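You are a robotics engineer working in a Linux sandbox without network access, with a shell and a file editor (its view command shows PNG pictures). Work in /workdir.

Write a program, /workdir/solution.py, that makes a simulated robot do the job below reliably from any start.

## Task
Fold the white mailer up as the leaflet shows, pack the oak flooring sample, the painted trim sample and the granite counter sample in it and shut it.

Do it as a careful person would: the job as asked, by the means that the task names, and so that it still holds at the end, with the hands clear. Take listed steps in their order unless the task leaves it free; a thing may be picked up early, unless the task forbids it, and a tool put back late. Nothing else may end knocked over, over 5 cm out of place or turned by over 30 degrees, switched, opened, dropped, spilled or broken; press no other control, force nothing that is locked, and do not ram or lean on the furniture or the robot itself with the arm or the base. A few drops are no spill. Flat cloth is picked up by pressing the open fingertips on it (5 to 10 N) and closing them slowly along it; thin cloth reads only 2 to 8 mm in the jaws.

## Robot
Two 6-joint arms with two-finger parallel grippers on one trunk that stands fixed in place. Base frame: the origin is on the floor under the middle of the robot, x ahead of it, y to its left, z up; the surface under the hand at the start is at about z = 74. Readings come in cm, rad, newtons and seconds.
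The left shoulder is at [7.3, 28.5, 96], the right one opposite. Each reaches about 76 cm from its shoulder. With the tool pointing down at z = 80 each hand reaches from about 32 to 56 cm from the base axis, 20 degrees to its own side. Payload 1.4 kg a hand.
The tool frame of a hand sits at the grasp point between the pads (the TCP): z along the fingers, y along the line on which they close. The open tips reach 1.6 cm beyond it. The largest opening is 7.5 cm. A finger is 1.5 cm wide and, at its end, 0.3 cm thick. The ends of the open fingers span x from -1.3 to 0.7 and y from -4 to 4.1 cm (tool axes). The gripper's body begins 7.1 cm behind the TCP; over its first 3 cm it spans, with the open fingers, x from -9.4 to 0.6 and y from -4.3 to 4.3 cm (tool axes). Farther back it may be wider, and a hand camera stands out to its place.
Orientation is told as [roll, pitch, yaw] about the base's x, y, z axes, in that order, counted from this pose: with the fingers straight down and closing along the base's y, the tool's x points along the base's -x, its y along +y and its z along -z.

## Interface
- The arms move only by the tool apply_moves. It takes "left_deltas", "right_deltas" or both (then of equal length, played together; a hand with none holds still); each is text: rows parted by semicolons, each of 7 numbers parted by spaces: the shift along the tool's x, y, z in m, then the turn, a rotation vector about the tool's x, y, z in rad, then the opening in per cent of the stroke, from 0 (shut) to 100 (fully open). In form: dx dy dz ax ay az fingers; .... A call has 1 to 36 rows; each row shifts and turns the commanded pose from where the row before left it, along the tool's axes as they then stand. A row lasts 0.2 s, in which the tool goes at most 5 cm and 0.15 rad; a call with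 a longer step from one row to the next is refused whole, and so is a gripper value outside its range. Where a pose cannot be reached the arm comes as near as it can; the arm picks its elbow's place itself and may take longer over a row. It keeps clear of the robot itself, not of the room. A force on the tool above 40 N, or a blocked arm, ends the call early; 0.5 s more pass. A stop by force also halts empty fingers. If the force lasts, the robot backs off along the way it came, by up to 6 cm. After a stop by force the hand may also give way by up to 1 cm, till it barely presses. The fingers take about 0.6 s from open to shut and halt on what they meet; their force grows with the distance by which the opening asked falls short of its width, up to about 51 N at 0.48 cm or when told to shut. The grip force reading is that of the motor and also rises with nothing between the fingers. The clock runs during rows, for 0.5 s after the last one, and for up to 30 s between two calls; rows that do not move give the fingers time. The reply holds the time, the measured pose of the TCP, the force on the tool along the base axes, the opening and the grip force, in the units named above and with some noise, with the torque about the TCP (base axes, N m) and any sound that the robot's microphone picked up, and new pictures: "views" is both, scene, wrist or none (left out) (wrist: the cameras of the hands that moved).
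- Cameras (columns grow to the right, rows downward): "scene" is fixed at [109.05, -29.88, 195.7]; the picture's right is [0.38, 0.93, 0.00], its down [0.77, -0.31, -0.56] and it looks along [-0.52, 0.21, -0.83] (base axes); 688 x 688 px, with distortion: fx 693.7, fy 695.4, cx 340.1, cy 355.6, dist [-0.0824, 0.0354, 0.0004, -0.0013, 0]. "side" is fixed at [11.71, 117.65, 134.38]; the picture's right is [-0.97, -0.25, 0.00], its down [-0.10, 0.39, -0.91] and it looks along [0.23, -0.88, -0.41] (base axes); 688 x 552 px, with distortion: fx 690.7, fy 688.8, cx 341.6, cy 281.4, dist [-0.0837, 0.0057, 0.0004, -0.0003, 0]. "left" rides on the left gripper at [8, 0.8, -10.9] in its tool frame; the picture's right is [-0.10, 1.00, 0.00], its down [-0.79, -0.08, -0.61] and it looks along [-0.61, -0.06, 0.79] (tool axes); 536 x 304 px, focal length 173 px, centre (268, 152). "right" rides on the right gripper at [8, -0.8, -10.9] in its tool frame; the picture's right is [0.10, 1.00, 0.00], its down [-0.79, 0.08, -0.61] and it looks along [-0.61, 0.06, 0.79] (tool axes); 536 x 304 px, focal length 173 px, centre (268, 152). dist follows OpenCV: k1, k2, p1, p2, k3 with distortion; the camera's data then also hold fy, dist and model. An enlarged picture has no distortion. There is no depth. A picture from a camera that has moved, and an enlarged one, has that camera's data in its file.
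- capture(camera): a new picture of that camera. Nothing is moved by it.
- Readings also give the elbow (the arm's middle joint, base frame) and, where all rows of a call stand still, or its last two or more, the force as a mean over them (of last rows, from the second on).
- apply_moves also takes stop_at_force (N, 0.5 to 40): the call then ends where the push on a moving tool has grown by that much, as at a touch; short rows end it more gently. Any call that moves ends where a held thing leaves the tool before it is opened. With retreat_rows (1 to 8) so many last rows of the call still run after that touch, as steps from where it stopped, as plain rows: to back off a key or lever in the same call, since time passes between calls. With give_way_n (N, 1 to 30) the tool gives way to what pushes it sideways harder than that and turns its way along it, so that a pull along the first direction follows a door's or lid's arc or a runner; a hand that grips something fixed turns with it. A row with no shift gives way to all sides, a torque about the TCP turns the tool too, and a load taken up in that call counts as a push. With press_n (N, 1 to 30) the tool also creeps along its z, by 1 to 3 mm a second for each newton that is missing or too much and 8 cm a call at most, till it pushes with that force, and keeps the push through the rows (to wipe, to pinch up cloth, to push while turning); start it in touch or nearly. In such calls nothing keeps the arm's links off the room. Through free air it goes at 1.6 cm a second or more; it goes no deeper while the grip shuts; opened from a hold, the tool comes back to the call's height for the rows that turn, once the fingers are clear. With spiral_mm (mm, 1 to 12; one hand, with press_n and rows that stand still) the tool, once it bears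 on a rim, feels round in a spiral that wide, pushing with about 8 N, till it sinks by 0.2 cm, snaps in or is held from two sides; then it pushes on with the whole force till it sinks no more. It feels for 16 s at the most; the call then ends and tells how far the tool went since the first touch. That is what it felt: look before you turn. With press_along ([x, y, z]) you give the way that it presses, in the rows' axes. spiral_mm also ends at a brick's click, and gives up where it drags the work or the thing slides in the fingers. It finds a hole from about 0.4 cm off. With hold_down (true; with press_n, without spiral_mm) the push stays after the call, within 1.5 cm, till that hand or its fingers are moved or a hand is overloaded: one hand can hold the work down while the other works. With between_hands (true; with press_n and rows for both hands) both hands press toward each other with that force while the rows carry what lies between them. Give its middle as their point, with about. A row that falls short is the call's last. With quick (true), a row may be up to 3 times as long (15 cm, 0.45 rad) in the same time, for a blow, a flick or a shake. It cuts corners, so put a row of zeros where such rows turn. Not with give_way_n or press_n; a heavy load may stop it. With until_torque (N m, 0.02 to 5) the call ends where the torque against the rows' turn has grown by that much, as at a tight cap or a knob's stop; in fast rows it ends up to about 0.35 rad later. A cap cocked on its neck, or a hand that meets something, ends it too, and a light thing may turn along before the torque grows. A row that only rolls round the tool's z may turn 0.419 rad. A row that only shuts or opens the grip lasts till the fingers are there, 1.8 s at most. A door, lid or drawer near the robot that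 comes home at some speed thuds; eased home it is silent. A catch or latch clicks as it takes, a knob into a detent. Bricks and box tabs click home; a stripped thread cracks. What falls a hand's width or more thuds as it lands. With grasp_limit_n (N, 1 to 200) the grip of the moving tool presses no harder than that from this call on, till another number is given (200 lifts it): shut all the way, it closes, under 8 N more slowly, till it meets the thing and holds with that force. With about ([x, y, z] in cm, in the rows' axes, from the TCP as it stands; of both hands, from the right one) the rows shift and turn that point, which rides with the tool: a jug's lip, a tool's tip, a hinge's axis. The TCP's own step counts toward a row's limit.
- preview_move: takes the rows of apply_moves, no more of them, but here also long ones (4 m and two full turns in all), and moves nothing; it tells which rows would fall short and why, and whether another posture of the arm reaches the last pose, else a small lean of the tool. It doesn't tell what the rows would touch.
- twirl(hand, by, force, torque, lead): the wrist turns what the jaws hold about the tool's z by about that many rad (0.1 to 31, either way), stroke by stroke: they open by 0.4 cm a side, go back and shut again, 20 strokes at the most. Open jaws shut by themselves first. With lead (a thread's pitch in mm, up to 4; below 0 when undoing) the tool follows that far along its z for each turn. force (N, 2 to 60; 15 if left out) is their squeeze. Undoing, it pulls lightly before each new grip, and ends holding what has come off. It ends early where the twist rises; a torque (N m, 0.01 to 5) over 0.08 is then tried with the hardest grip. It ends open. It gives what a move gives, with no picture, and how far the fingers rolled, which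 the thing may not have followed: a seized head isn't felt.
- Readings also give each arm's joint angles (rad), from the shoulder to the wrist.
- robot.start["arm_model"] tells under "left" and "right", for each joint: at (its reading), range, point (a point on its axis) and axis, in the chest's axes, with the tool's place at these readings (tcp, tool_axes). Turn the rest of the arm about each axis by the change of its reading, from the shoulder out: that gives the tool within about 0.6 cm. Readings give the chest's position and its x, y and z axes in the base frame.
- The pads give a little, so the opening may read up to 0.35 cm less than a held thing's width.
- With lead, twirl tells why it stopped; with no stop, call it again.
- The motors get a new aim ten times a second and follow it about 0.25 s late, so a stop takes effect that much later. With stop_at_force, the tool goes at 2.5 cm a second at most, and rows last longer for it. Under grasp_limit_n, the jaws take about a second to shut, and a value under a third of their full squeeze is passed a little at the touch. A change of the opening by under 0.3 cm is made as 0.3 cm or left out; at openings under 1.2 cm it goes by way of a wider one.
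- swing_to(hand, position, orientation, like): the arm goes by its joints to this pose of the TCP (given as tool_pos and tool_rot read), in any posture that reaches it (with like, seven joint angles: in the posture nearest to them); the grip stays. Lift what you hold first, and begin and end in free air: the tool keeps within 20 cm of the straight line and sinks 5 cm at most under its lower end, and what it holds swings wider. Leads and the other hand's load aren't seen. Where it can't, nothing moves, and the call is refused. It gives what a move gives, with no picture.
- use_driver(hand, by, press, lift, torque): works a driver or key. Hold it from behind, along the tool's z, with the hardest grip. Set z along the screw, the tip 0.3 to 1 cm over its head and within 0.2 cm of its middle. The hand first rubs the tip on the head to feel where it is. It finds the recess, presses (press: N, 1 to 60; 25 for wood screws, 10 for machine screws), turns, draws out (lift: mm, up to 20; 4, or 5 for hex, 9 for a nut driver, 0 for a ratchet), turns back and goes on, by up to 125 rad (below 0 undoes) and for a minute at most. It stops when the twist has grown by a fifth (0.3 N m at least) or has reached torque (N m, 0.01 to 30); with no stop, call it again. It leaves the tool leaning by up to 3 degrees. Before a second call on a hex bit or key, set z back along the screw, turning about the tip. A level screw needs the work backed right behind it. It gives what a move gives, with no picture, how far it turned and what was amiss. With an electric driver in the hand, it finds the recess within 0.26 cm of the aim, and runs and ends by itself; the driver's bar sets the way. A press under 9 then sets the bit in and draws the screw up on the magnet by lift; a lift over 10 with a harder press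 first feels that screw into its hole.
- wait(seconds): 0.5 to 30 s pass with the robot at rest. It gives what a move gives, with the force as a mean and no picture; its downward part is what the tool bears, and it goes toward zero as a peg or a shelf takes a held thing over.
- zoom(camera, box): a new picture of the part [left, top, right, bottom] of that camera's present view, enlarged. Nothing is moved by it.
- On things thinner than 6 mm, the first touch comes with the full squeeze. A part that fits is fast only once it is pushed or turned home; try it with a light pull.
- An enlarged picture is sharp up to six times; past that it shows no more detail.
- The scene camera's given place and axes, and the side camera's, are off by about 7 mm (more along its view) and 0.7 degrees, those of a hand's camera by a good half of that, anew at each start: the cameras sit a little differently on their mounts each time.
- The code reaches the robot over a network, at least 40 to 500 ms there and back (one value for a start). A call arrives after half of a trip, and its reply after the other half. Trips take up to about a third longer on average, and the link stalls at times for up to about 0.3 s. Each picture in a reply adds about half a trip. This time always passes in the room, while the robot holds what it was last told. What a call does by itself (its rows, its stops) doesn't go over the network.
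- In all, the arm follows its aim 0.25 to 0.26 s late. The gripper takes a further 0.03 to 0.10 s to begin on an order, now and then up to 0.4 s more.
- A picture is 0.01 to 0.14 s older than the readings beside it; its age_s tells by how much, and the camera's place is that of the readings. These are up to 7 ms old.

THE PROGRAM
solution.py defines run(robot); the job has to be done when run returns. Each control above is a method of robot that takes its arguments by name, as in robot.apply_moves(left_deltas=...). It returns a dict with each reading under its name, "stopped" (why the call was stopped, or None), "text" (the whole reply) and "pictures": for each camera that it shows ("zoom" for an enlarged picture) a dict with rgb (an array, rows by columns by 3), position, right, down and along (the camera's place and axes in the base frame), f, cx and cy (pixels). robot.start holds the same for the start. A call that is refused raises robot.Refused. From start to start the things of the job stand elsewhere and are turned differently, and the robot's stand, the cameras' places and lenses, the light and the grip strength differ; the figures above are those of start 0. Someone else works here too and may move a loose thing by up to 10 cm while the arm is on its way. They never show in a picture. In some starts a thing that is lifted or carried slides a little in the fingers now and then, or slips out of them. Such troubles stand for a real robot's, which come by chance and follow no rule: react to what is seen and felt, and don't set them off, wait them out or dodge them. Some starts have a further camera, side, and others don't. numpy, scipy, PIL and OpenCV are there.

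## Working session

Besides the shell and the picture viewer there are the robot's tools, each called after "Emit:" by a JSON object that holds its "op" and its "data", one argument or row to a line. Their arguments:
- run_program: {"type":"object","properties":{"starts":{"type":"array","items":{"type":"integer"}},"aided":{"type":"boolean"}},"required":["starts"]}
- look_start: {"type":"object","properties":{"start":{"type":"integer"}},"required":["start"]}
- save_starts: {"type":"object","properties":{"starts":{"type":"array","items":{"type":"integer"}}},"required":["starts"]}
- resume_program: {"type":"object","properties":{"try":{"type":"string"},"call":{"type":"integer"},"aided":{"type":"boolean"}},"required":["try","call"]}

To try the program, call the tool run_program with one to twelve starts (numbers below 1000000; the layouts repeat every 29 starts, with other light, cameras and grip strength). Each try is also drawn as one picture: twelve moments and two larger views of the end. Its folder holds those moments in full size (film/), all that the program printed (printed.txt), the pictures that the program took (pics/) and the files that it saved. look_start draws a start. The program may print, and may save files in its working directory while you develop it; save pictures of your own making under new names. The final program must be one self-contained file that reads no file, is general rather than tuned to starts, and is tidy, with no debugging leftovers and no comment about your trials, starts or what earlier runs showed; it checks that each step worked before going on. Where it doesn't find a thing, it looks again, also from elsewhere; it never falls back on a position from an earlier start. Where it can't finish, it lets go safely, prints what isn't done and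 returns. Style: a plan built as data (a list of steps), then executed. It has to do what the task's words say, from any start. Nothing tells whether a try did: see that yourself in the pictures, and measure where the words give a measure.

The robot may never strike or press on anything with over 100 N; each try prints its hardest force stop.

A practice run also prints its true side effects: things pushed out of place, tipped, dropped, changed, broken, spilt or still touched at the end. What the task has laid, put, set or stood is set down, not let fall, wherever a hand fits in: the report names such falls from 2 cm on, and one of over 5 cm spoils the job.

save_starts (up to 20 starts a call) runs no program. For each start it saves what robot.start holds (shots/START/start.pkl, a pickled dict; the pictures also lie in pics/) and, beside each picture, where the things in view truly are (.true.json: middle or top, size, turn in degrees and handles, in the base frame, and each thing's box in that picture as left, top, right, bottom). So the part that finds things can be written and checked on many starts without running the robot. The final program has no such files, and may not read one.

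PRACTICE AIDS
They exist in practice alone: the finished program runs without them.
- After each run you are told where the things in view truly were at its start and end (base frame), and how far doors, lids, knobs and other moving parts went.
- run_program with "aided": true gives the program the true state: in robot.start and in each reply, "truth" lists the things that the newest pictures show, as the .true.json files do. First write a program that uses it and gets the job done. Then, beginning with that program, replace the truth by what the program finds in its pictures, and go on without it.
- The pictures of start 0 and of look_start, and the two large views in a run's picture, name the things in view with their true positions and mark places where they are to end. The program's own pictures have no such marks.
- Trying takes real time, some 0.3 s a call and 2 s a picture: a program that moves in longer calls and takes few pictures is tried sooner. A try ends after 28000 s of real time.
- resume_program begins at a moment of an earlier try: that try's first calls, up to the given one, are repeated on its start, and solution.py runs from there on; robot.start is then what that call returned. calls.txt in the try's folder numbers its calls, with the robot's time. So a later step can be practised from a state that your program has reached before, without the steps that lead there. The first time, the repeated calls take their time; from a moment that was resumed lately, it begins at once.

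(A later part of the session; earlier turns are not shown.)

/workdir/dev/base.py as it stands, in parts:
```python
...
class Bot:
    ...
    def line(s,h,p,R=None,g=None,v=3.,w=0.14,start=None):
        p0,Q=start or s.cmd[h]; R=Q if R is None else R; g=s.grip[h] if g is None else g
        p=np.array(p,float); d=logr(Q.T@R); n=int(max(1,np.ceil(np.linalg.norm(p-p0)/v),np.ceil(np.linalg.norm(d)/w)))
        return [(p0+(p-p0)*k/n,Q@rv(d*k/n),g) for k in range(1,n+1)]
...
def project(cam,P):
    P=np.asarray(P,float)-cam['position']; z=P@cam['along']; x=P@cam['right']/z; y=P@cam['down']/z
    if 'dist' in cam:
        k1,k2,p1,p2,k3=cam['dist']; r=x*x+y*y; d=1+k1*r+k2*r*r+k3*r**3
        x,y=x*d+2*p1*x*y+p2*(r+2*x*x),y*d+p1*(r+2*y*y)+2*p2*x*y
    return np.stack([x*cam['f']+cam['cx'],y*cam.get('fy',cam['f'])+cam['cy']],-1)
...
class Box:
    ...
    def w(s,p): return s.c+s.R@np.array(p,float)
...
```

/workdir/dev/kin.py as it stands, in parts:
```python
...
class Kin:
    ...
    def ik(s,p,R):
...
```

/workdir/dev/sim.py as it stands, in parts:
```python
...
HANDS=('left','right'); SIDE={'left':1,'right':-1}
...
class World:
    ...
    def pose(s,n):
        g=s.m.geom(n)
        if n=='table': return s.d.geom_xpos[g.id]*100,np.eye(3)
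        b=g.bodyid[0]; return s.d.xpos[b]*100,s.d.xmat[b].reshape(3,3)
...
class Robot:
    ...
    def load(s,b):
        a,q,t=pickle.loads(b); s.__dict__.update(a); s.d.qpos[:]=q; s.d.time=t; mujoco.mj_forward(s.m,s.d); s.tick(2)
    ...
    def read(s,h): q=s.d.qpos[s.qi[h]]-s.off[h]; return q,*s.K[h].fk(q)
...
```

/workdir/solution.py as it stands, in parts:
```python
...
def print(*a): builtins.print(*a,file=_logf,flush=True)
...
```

```bash
cd /workdir
python - <<'E'
import pickle,numpy as np
P=pickle.load(open('runs/009_start3/prev.pkl','rb'))
print(len(P)); e=P[0]; print(e[0],len(e[1]),e[1][0],e[2],e[3],e[4])
import collections
print(collections.Counter([__import__('re').sub(r'[\d.]+','N',e[2])[:150] for e in P]).most_common(12))
E
tail -n +88 runs/009_start3/solution.py | grep -n "preview" -B12 -A6 | head -60
```

```text
110
right 36 (array([ 36., -16.,  84.]), array([[-0.93259876,  0.33436911,  0.13585597],
       [ 0.34829584,  0.93246236,  0.0959373 ],
       [-0.09460211,  0.13678908, -0.98607261]]), 100.0) right hand would fall short: row 9, 10, 11, 12, 13, 14, 15, 16, 17, 18, 19, 20, 21, 22, 23, 24, 25, 26, 27, 28, 29, 30, 31, 32, 33, 34, 35, 36 (row 9: the arm would meet the robot's body; short by 0.9 cm and 0.0 rad; no clear posture reaches the last pose from here) {'left': (array([34.73, 44.98, 92.01]), array([[-0.999955  , -0.00293692, -0.00902062],
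       [-0.00299987,  0.99997119,  0.00697291],
       [ 0.00899988,  0.00699966, -0.999935  ]])), 'right': (array([ 35.84, -15.99,  84.4 ]), array([[-9.99987500e-01, -2.99996950e-05,  4.99988917e-03],
       [-1.69406589e-21,  9.99982000e-01,  5.99996400e-03],
       [-4.99997917e-03,  5.99988900e-03, -9.99969500e-01]]))} {'left': 100.0, 'right': 100.0}
[("right hand would fall short: row N, N, N, N, N, N, N, N, N, N, N, N, N, N, N, N, N, N, N, N, N, N, N, N, N (row N: the arm would meet the robot's body", 12), ("right hand would fall short: row N, N, N, N, N, N, N, N, N, N, N, N, N, N, N, N, N, N, N, N, N, N, N, N (row N: the arm would meet the robot's body; s", 8), ("right hand would fall short: row N, N, N, N, N, N, N, N, N, N, N, N, N, N, N, N, N, N, N, N, N, N, N, N, N, N, N (row N: the arm would meet the robot'", 8), ("right hand would fall short: row N, N, N, N, N, N, N, N, N, N, N, N, N, N, N, N, N, N, N, N, N, N, N, N, N, N (row N: the arm would meet the robot's b", 7), ('right hand would fall short: row N, N, N, N, N, N, N, N, N, N, N, N, N, N, N, N, N, N, N, N, N, N, N, N, N, N, N, N, N, N, N, N, N (row N: the arm wou', 5), ('right hand would fall short: row N, N, N, N, N, N, N, N, N, N, N, N, N, N, N, N, N, N, N, N, N, N, N, N, N, N, N, N (row N: the arm would meet the rob', 4), ('right hand would fall short: row N, N, N, N, N, N, N, N, N, N, N, N, N, N, N, N, N, N, N (row N: the arm would meet the other arm; short by N cm and N', 4), ('every row is in reach', 4), ("right hand would fall short: row N, N, N, N, N, N, N, N, N, N, N, N, N, N, N, N, N, N, N, N, N, N (row N: the arm would meet the robot's body; short b", 3), ('right hand would fall short: row N, N, N, N, N, N, N, N, N, N, N, N, N, N, N, N, N, N, N, N, N, N, N, N, N, N, N, N, N, N, N (row N: the arm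 would mee', 3), ('right hand would fall short: row N, N, N, N, N, N, N, N, N, N, N, N, N, N, N, N, N, N, N, N, N, N, N, N, N, N, N, N, N (row N: the arm would meet the ', 3), ('right hand would fall short: row N, N, N, N, N, N, N, N, N, N, N, N, N, N, N, N, N, N, N, N, N, N, N, N, N, N, N, N, N, N, N, N (row N: the arm would ', 3)]
37-    if key==25:
38-        hold(Rr,(0,-3),.25); H=lift(L,(0,23.8),(0,-1),7,1)
39-        over(L,H,(0,-1),5,1,[(140,30,0),(190,40,0)])
40-        over(L,H+[0,-7.5,0],(0,-1),8,1,[(60,12,0)])
41-    if key in(3,10):
42-        rng=np.random.default_rng(key); out=[]; pics=[]
43-        def view(h):
44-            r=robot.capture(camera=h); pics.append((h,r['pictures'][h],b.last[h+'_joint angles'],b.pose(h),b.last[h+'_gripper_width']))
45-        def sweep(h,n,f):
46-            for i in range(n):
47-                p,R=f(); p0,Q=b.cmd[h]; st=np.array([p0[0],p0[1],p0[2]])
48-                pth=b.line(h,st,R,v=50,w=.5); k=len(pth); pth+=[(st+(p-st)*(.35+.65*j/(35-k)),R,b.grip[h]) for j in range(36-k)]
49:                try: r=robot.preview_move(**{h+'_deltas':b.rows(h,pth)}); out.append((h,pth,r['text'],{a:b.pose(a) for a in(L,Rr)},dict(b.grip)))
50-                except robot.Refused as e: print('ref',e)
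51-        rr=lambda s:rot_of([rng.uniform(-.5,.5),rng.uniform(-.6,.2),rng.uniform(-1,1.9)*s])
52-        if key==3:
53-            b.play({L:b.line(L,[35,45,92],R0,v=4),Rr:b.line(Rr,[36,-16,84],R0,v=4)})
54-            sweep(Rr,50,lambda:(np.array([5,rng.uniform(-25,8),rng.uniform(76,88)]),rr(1)))
55-            for p,rpy in(([34,8,80],[-.3,0,0]),([34,5,80],[-.3,0,-1.2])):
```

```bash
cd /workdir && cat > dev/calib.py <<'E'
import sys; sys.path.insert(0,'dev')
from sim import *
import re
P=pickle.load(open('runs/009_start3/prev.pkl','rb')); r=Robot(); out={'body':[],'other':[],'ok':[]}
def setq(h,p,R,g):
    q,mg=r.K[h].ik(p,R); r.d.qpos[r.qi[h]]=q; r.d.qpos[r.fq[h]]=g*.000375; return mg
def gap2():
    best=(99,'',''); B=r.m.geom('beam').id
    for a,b in[(a,b) for a in r.own['left'] for b in r.own['right']]+[(a,B) for h in HANDS for a in r.own[h]]:
        x=mujoco.mj_geomDistance(r.m,r.d,a,b,.12,None)*100
        if x<best[0]: best=(round(x,1),r.m.geom(a).name,r.m.geom(b).name)
    return best
for h,path,text,poses,grips in P:
    for a in HANDS: setq(a,*poses[a],grips[a])
    m=re.search(r'row (\d+): ([^;]*);',text)
    if not m: 
        setq(h,*path[-1]); mujoco.mj_kinematics(r.m,r.d); out['ok'].append(gap2()); continue
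    i=int(m.group(1))-1; k='body' if 'body' in m.group(2) else 'other' if 'other' in m.group(2) else m.group(2)
    g=[]
    for j in(i-1,i): mg=setq(h,*path[j]); mujoco.mj_kinematics(r.m,r.d); g.append(gap2())
    out.setdefault(k,[]).append((g[0][0],*g[1]))
for k,v in out.items(): print(k,sorted(v,key=lambda x:x[1:] if k=='ok' else (x[2:],x[1])))
E
python dev/calib.py
```

```text
body [(-1.8, -1.9, 'lrail', 'rpweb'), (-4.0, -4.1, 'rcam', 'beam'), (-3.8, -3.9, 'rcam', 'beam'), (-3.3, -3.3, 'rcam', 'beam'), (-2.8, -2.8, 'rcam', 'beam'), (-2.5, -2.5, 'rcam', 'beam'), (-2.3, -2.3, 'rcam', 'beam'), (-1.7, -1.8, 'rcam', 'beam'), (-1.5, -1.6, 'rcam', 'beam'), (-0.6, -0.7, 'rcam', 'beam'), (-0.4, -0.5, 'rcam', 'beam'), (-0.3, -0.4, 'rcam', 'beam'), (-0.1, -0.3, 'rcam', 'beam'), (0.5, -0.1, 'rcam', 'beam'), (0.5, -0.0, 'rcam', 'beam'), (0.0, 0.3, 'rcam', 'beam'), (0.8, 0.4, 'rcam', 'beam'), (0.0, 1.0, 'rcam', 'beam'), (0.9, 1.0, 'rcam', 'beam'), (0.0, 1.1, 'rcam', 'beam'), (0.0, 1.4, 'rcam', 'beam'), (2.8, 2.8, 'rcam', 'beam'), (2.7, 0.0, 'rmotor', 'beam'), (2.2, 1.9, 'rnbase', 'beam'), (1.6, 0.0, 'rnblade', 'beam'), (0.0, 0.0, 'rnweb', 'beam'), (0.0, 0.0, 'rpbase', 'beam'), (0.7, 0.0, 'rpbase', 'beam'), (1.1, 0.0, 'rpbase', 'beam'), (0.8, 0.1, 'rpbase', 'beam'), (0.0, 0.8, 'rpbase', 'beam'), (2.2, 1.6, 'rpbase', 'beam'), (2.5, 1.9, 'rpbase', 'beam'), (2.1, 1.9, 'rpbase', 'beam'), (2.7, 2.0, 'rpbase', 'beam'), (2.8, 2.2, 'rpbase', 'beam'), (2.9, 2.3, 'rpbase', 'beam'), (3.3, 2.6, 'rpbase', 'beam'), (0.0, 3.0, 'rpbase', 'beam'), (3.6, 3.0, 'rpbase', 'beam'), (2.9, 0.0, 'rpblade', 'beam'), (0.0, 0.0, 'rpblade', 'beam'), (0.0, 0.0, 'rpweb', 'beam'), (0.0, 0.0, 'rrail', 'beam'), (3.6, 0.0, 'rrail', 'beam'), (0.0, 0.0, 'rrail', 'beam'), (2.9, 0.0, 'rrail', 'beam'), (0.0, 0.3, 'rrail',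 'beam'), (2.8, 0.0, 'rw2', 'beam'), (3.2, 0.0, 'rw2', 'beam'), (1.5, 1.0, 'rw2', 'beam')]
other [(2.2, 0.0, 'lbarrel', 'rmast'), (-1.1, -1.1, 'lbarrel', 'rpbase'), (-0.4, -0.5, 'lbarrel', 'rpbase'), (0.0, 0.0, 'lfore', 'rw1'), (0.0, 0.0, 'lfore', 'rw4'), (0.0, -0.5, 'lmast', 'rcam'), (6.6, -1.7, 'lmotor', 'rpbase'), (6.0, -2.4, 'lmotor', 'rrail'), (4.9, -2.1, 'lmotor', 'rrail'), (6.9, -0.3, 'lnbase', 'rpbase'), (1.1, 0.0, 'lnbase', 'rrail'), (3.2, 0.0, 'lnblade', 'rpbase'), (1.2, 0.0, 'lnweb', 'rpbase'), (3.3, 0.0, 'lpblade', 'rpblade'), (0.0, 0.0, 'lpweb', 'rpblade'), (1.7, 0.0, 'lpweb', 'rpblade'), (-2.6, -2.8, 'lrail', 'rnblade'), (-1.6, -1.7, 'lrail', 'rnblade'), (-0.6, -0.3, 'lrail', 'rnblade'), (-3.2, -3.2, 'lrail', 'rnweb'), (-1.7, -2.1, 'lrail', 'rnweb'), (5.0, -1.6, 'lrail', 'rnweb'), (-3.2, -3.3, 'lrail', 'rpbase'), (-2.7, -2.7, 'lrail', 'rpbase'), (-2.4, -2.5, 'lrail', 'rpbase'), (-2.5, -2.5, 'lrail', 'rpbase'), (6.1, -2.1, 'lrail', 'rpbase'), (-1.2, -1.7, 'lrail', 'rpbase'), (6.2, -1.7, 'lrail', 'rpbase'), (7.9, -1.4, 'lrail', 'rpbase'), (0.0, 1.5, 'lrail', 'rpbase'), (0.0, 3.1, 'lrail', 'rpbase'), (-2.7, -2.9, 'lrail', 'rpblade'), (-2.1, -2.4, 'lrail', 'rpblade'), (-2.0, -2.1, 'lrail', 'rpblade'), (-0.9, -1.4, 'lrail', 'rpblade'), (-0.7, -1.3, 'lrail', 'rpblade'), (-0.5, -1.0, 'lrail', 'rpblade'), (-2.8, -2.8, 'lrail', 'rpweb'), (-0.6, -1.1, 'lrail', 'rpweb'), (-0.5, -0.7, 'lrail', 'rpweb'), (-0.5, -0.7, 'lrail', 'rpweb'), (-4.8, -5.2, 'lrail', 'rrail'), (-4.3, -4.0, 'lrail', 'rrail'), (-2.6, -2.9, 'lrail', 'rrail'), (-1.9, -2.1, 'lrail', 'rrail'), (-1.7, -2.1, 'lrail', 'rrail'), (6.4, -1.6, 'lrail', 'rrail'), (-0.4, -0.9, 'lrail', 'rrail'), (-0.0, -0.4, 'lrail', 'rrail'), (0.0, -0.2, 'lrail', 'rrail'), (4.4, -2.8, 'lw1', 'rw1'), (8.0, -1.5, 'lw1', 'rw1'),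 (5.9, -0.3, 'lw1', 'rw1'), (-0.1, -0.3, 'lw2', 'rrail')]
ok [(-1.0, 'lnbase', 'rnbase'), (-1.7, 'lnblade', 'rrail'), (-1.8, 'lrail', 'rnbase'), (0.0, 'lrail', 'rnbase')]
```

```bash
cd /workdir && cat > dev/calib.py <<'E'
import sys; sys.path.insert(0,'dev')
from sim import *
import re
from scipy.optimize import nnls
P=pickle.load(open('runs/009_start3/prev.pkl','rb')); r=Robot(); out={'body':[],'other':[],'ok':[]}
def setq(h,p,R,g):
    q,mg=r.K[h].ik(p,R); r.d.qpos[r.qi[h]]=q; r.d.qpos[r.fq[h]]=g*.000375; return mg
def V(n): p,R=r.w.pose(n); return r.w.meshes[n]@R.T+p
def dist(a,b):
    A,B=V(a),V(b); c=A.mean(0); A=A-c;B=B-c; M=np.vstack([np.hstack([A.T,-B.T]),1e3*np.r_[np.ones(len(A)),np.zeros(len(B))],1e3*np.r_[np.zeros(len(A)),np.ones(len(B))]])
    return nnls(M,np.array([0,0,0,1e3,1e3]))[1]
G={'cam':['cam'],'mast':['mast'],'fing':['pblade','nblade','pweb','nweb','pbase','nbase'],'rail':['rail','motor'],'bar':['barrel'],'wr':['w1','w2','w3','w4','fore']}
for h,path,text,poses,grips in P:
    for a in HANDS: setq(a,*poses[a],grips[a])
    m=re.search(r'row (\d+): ([^;]*);',text); i=int(m.group(1))-1 if m else 35; k='ok' if not m else 'body' if 'body' in m.group(2) else 'other'
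    setq(h,*path[i]); mujoco.mj_kinematics(r.m,r.d); step=np.linalg.norm(path[i][0]-path[i-1][0])
    if step>1.5: continue
    if k=='body': D={g:min(dist('r'+n,'beam') for n in v) for g,v in G.items()}
    else: D={g+'-'+g2:min(dist('r'+n,'l'+n2) for n in v for n2 in v2) for g,v in G.items() for g2,v2 in G.items()}
    out[k].append(' '.join('%s %.1f'%x for x in sorted(D.items(),key=lambda x:x[1])[:4 if k!='body' else 2]))
for k,v in out.items(): print(k); print(' | '.join(sorted(v)))
E
python dev/calib.py
```

```text
body
cam 0.0 mast 0.0 | cam 0.0 mast 0.0 | cam 0.0 mast 0.0 | cam 0.0 mast 0.0 | cam 0.0 mast 0.0 | cam 0.0 mast 0.0 | cam 0.0 mast 0.0 | cam 0.0 mast 0.0 | cam 0.0 mast 0.8 | cam 0.0 mast 0.9 | cam 0.0 mast 1.0 | cam 0.0 mast 1.0 | cam 0.0 mast 1.1 | cam 0.0 mast 1.6 | cam 0.3 mast 1.2 | cam 0.4 mast 1.8 | cam 0.5 mast 1.6 | cam 1.0 fing 1.0 | cam 1.0 fing 2.3 | cam 1.1 fing 1.7 | cam 1.1 mast 2.5 | cam 1.4 mast 2.8 | cam 1.6 mast 2.9 | cam 2.0 mast 2.9 | cam 2.3 fing 2.3 | cam 2.8 fing 2.9 | cam 3.8 mast 4.7 | fing 0.1 rail 0.8 | fing 0.7 rail 1.9 | fing 0.8 rail 2.4 | fing 1.0 rail 1.8 | fing 1.6 rail 3.0 | fing 1.6 rail 3.5 | fing 1.9 cam 2.1 | fing 1.9 cam 2.3 | fing 1.9 rail 2.8 | fing 2.0 cam 3.1 | fing 2.2 rail 2.9 | fing 2.2 rail 3.3 | fing 2.3 rail 3.0 | fing 2.3 rail 4.0 | fing 2.5 rail 4.3 | fing 2.6 rail 4.4 | fing 2.7 cam 3.2 | fing 3.0 cam 3.9 | fing 3.0 rail 3.3 | fing 3.0 rail 5.0 | rail 0.3 cam 0.4 | wr 0.4 bar 3.6 | wr 1.0 fing 3.6 | wr 2.2 fing 3.7
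other
cam-mast 0.0 fing-fing 0.1 rail-fing 0.2 rail-rail 0.4 | fing-fing 0.0 fing-rail 0.0 fing-bar 0.0 fing-wr 0.0 | fing-fing 0.0 fing-rail 0.0 fing-bar 0.0 rail-bar 0.0 | fing-fing 0.0 fing-rail 0.0 fing-bar 0.0 rail-fing 0.0 | fing-fing 0.0 fing-rail 0.0 fing-bar 0.0 rail-fing 0.0 | fing-fing 0.0 fing-rail 0.0 fing-bar 0.0 rail-fing 0.0 | fing-fing 0.0 fing-rail 0.0 fing-bar 0.0 rail-rail 0.0 | fing-fing 0.0 fing-rail 0.0 fing-bar 0.0 rail-rail 0.0 | fing-fing 0.0 fing-rail 0.0 fing-bar 0.0 rail-rail 0.0 | fing-fing 0.0 fing-rail 0.0 fing-bar 0.0 rail-rail 0.0 | fing-fing 0.0 fing-rail 0.0 rail-bar 0.0 rail-rail 0.0 | fing-fing 0.0 fing-rail 0.0 rail-fing 0.0 rail-rail 0.0 | fing-fing 0.0 fing-rail 0.0 rail-fing 0.0 rail-rail 0.0 | fing-fing 0.0 fing-rail 0.0 rail-rail 0.0 cam-cam 0.5 | fing-fing 0.0 fing-rail 0.0 rail-rail 0.0 rail-bar 0.0 | fing-fing 0.0 fing-rail 0.0 rail-rail 0.0 rail-fing 1.4 | fing-fing 0.0 fing-rail 0.0 rail-rail 0.6 fing-bar 0.8 | fing-mast 0.0 fing-bar 0.0 rail-bar 0.0 rail-wr 0.4 | fing-mast 0.0 fing-fing 0.0 fing-rail 0.0 rail-wr 0.0 | fing-rail 0.0 fing-bar 0.0 fing-wr 0.8 fing-fing 1.0 | fing-rail 0.0 fing-bar 0.0 fing-wr 1.1 fing-fing 1.3 | fing-rail 0.0 fing-bar 0.0 rail-bar 0.0 rail-wr 0.0 | fing-rail 0.0 fing-bar 0.0 rail-bar 0.2 fing-mast 0.6 | fing-rail 0.0 fing-bar 0.0 rail-rail 0.0 rail-bar 0.0 | fing-rail 0.0 fing-bar 0.0 rail-rail 1.0 fing-fing 1.1 | fing-rail 0.0 fing-fing 0.6 fing-bar 0.7 rail-rail 0.8 | fing-rail 0.0 fing-fing 0.9 fing-mast 1.3 fing-cam 1.7 | fing-rail 0.0 rail-rail 0.0 fing-fing 0.1 rail-fing 1.8 | fing-rail 0.0 rail-rail 0.0 fing-fing 1.0 rail-fing 1.6 | fing-rail 0.0 rail-rail 0.3 rail-bar 1.5 fing-bar 1.6 | fing-rail 0.7 fing-mast 1.3 fing-fing 1.3 rail-cam 1.4 | fing-rail 0.9 rail-rail 2.5 fing-bar 2.5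 fing-fing 3.1 | fing-rail 1.2 rail-rail 2.9 fing-bar 2.9 fing-fing 3.6 | fing-rail 1.5 fing-fing 1.6 rail-rail 1.9 rail-fing 2.4 | fing-rail 1.7 rail-rail 2.7 cam-cam 3.1 fing-bar 3.7 | fing-rail 1.8 rail-rail 3.3 fing-fing 3.4 rail-fing 5.0 | fing-rail 2.8 rail-rail 3.6 fing-fing 4.4 wr-wr 4.4 | fing-rail 3.1 rail-rail 3.9 cam-rail 4.0 mast-rail 4.2 | rail-rail 0.0 fing-fing 0.7 fing-rail 1.5 rail-fing 1.8 | rail-rail 0.5 fing-rail 2.4 rail-fing 2.5 fing-fing 2.5 | rail-rail 0.7 fing-fing 1.1 fing-rail 1.8 rail-fing 2.4 | rail-rail 2.7 cam-mast 3.0 mast-rail 3.1 cam-cam 3.4 | rail-wr 0.0 fing-rail 0.4 fing-bar 0.6 fing-wr 0.6
ok
fing-cam 0.0 fing-fing 0.0 fing-rail 0.0 rail-cam 0.0 | fing-fing 0.0 fing-rail 0.0 rail-rail 0.0 rail-fing 0.2 | fing-fing 0.0 rail-fing 0.0 rail-rail 0.0 bar-rail 0.0 | fing-rail 1.8 fing-fing 2.9 rail-rail 4.4 fing-cam 4.6
```

```bash
cd /workdir && cat dev/rectall.py && ls pics | head -30 && python - <<'E'
import json,glob
for s in range(29):
    T={}
    for f in glob.glob('shots/%d/pics/*true.json'%s):
        for t in json.load(open(f))['things']: T[t['name']]=t
    m=T['white mailer']; print(s,m['centre'][:2],round((m['yaw']+90+180)%360-180),[ (n.split()[0],*t['centre'][:2],round(t['yaw'])) for n,t in sorted(T.items()) if 'sample' in n],[n for n in T if 'mailer' not in n and 'sample' not in n],'side' if glob.glob('shots/%d/pics/*side.png'%s) else '')
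E
```

```text
import json,pickle,cv2,numpy as np,sys
sys.path.insert(0,'dev')
exec(open('dev/base.py').read().split('def Rz')[0])
ims=[]
for s in range(29):
    d=pickle.load(open(f'shots/{s}/start.pkl','rb')); cam=d['pictures']['scene']
    m=[t for t in json.load(open(f'shots/{s}/pics/000_scene.true.json'))['things'] if t['name']=='white mailer'][0]
    a=np.radians(m['yaw']+90); c=m['centre']; S=3
    X,Y=np.meshgrid(np.arange(45,-25,-1/S),np.arange(50,-50,-1/S),indexing='ij')
    P=np.stack([c[0]+X*np.cos(a)-Y*np.sin(a),c[1]+X*np.sin(a)+Y*np.cos(a),X*0+74.1],-1)
    uv=project(cam,P).astype('f4'); o=cv2.remap(cam['rgb'][...,::-1],uv[...,0],uv[...,1],cv2.INTER_LINEAR)
    o=cv2.convertScaleAbs(o,alpha=1.3); cv2.putText(o,str(s),(3,16),0,0.6,(0,255,255),2); ims.append(o)
ims.append(ims[0]*0)
cv2.imwrite('pics/m.png',np.vstack([np.hstack(ims[i:i+6]) for i in range(0,30,6)]))
a.png
g.png
l.png
m.png
m0.png
m1.png
m2.png
m_008.png
rect0.png
0 [31.9, -15.1] 21 [('granite', 28.6, -39.9, 11), ('oak', 43.6, 31.4, 80), ('painted', 50.5, -41.6, 10)] [] side
1 [27.4, -9.0] 24 [('granite', 32.2, -36.4, 12), ('oak', 46.3, 24.0, -123), ('painted', 50.2, -25.7, -15)] [] side
2 [28.7, -6.6] 4 [('granite', 46.9, -44.0, -121), ('oak', 36.5, 26.0, -110), ('painted', 53.7, -32.1, 125)] [] side
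3 [29.7, 3.5] -2 [('granite', 48.5, -20.7, 174), ('oak', 41.1, 31.3, -123), ('painted', 37.7, -40.0, -87)] [] side
4 [31.4, -7.4] -7 [('granite', 27.5, -42.5, 122), ('oak', 32.7, 26.5, -154), ('painted', 50.1, -46.2, -136)] [] side
5 [41.1, -4.9] -19 [('granite', 40.5, -33.6, 28), ('oak', 59.5, 29.6, 101), ('painted', 56.8, -31.6, 44)] [] side
6 [46.6, -1.5] -35 [('granite', 33.0, -34.3, -163), ('oak', 53.6, 33.5, -72), ('painted', 53.8, -38.3, 93)] [] side
7 [36.2, -7.3] -5 [('granite', 33.1, -37.6, 133), ('oak', 52.5, 18.7, -169), ('painted', 49.7, -33.7, -134)] [] side
8 [27.7, 2.4] -28 [('granite', 26.7, -29.1, 31), ('oak', 26.4, 42.6, 142), ('painted', 42.1, -40.4, -79)] [] side
9 [42.3, -3.1] 8 [('granite', 66.3, -35.2, -69), ('oak', 51.6, 42.6, 155), ('painted', 63.4, -22.9, -78)] [] side
10 [38.4, -13.7] 2 [('granite', 47.5, -46.1, 2), ('oak', 52.5, 15.6, -79), ('painted', 54.6, -34.8, -42)] [] side
11 [42.4, -3.4] -11 [('granite', 46.4, -35.6, -72), ('oak', 57.6, 37.0, -24), ('painted', 72.6, -24.2, 117)] [] side
12 [43.0, -4.9] 18 [('granite', 55.3, -44.1, -49), ('oak', 50.7, 34.4, -176), ('painted', 67.7, -20.8, 141)] [] side
13 [39.1, -1.0] -37 [('granite', 30.4, -37.1, 25), ('oak', 34.0, 29.0, 166), ('painted', 47.8, -38.5, 176)] [] side
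14 [41.3, 10.7] -11 [('granite', 44.6, -21.1, 40), ('oak', 39.4, 47.0, 150), ('painted', 64.0, -12.5, -4)] [] side
15 [27.5, -10.3] -26 [('granite', 26.5, -33.5, 166), ('oak', 33.6, 34.5, 88), ('painted', 46.0, -38.3, -61)] [] side
16 [44.5, 0.8] -13 [('granite', 68.4, -23.4, 175), ('oak', 55.9, 37.4, -149), ('painted', 55.5, -35.0, 136)] [] side
17 [42.9, -3.2] 2 [('granite', 56.5, -27.8, -4), ('oak', 37.0, 31.7, -17), ('painted', 42.6, -41.2, -92)] [] side
18 [44.2, -13.9] -6 [('granite', 48.0, -50.6, -129), ('oak', 46.8, 24.6, 150), ('painted', 60.8, -42.1, -74)] [] side
19 [36.2, -24.5] -47 [('granite', 8.7, -46.8, -77), ('oak', 70.8, -20.5, -148), ('painted', 38.5, -55.9, -26)] [] side
20 [46.0, 8.7] 11 [('granite', 50.2, -25.3, 18), ('oak', 53.7, 46.9, -120), ('painted', 68.8, -13.9, -134)] [] side
21 [42.6, -1.4] -4 [('granite', 52.0, -38.4, 33), ('oak', 46.6, 39.7, 104), ('painted', 31.9, -20.6, 79)] [] side
22 [42.2, 9.3] -19 [('granite', 40.0, -25.9, -8), ('oak', 45.5, 39.2, -1), ('painted', 53.0, -21.1, -130)] [] side
23 [42.8, -4.4] -17 [('granite', 55.2, -40.2, 133), ('oak', 56.8, 27.3, -64), ('painted', 67.8, -27.9, -32)] [] side
24 [41.0, 3.7] -1 [('granite', 37.4, -31.6, -91), ('oak', 59.3, 35.6, -178), ('painted', 62.5, -27.6, 48)] [] side
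25 [39.4, 3.9] -9 [('granite', 55.7, -18.2, 105), ('oak', 41.2, 39.4, 143), ('painted', 52.7, -32.2, 8)] [] side
26 [38.7, 8.5] -15 [('granite', 49.1, -20.1, 134), ('oak', 39.5, 41.3, -145), ('painted', 46.5, -34.6, -25)] [] side
27 [33.1, 4.4] 10 [('granite', 52.5, -16.5, -8), ('oak', 48.4, 39.4, -161), ('painted', 50.5, -36.0, 41)] [] side
28 [34.7, -6.1] -25 [('granite', 55.3, -31.8, 76), ('oak', 43.5, 27.8, -19), ('painted', 48.1, -52.7, -165)] [] side
```

```bash
cd /workdir && cat > dev/rectbase.py <<'E'
import json,pickle,cv2,numpy as np,sys
exec(open('dev/base.py').read().split('def Rz')[0])
ims=[]
for s in map(int,sys.argv[1:]):
    d=pickle.load(open(f'shots/{s}/start.pkl','rb')); cam=d['pictures']['scene']; S=3.6
    X,Y=np.meshgrid(np.arange(90,0,-1/S),np.arange(60,-65,-1/S),indexing='ij')
    uv=project(cam,np.stack([X,Y,X*0+74.1],-1)).astype('f4'); o=cv2.remap(cam['rgb'][...,::-1],uv[...,0],uv[...,1],cv2.INTER_LINEAR)
    o=cv2.convertScaleAbs(o,alpha=1.3); cv2.putText(o,str(s),(3,16),0,0.6,(0,255,255),2)
    for x in(20,40,60,70): cv2.line(o,(0,int((90-x)*S)),(999,int((90-x)*S)),(255,255,0),1); cv2.putText(o,str(x),(0,int((90-x)*S)),0,.4,(255,255,0))
    cv2.line(o,(int(60*S),0),(int(60*S),999),(255,255,0),1); ims.append(o)
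while len(ims)%4: ims.append(ims[0]*0)
cv2.imwrite('pics/m.png',np.vstack([np.hstack(ims[i:i+4]) for i in range(0,len(ims),4)]))
E
python dev/rectbase.py 0 1 2 3 4 8 15 19 27 28 11 21
```

```text
(no output)
```

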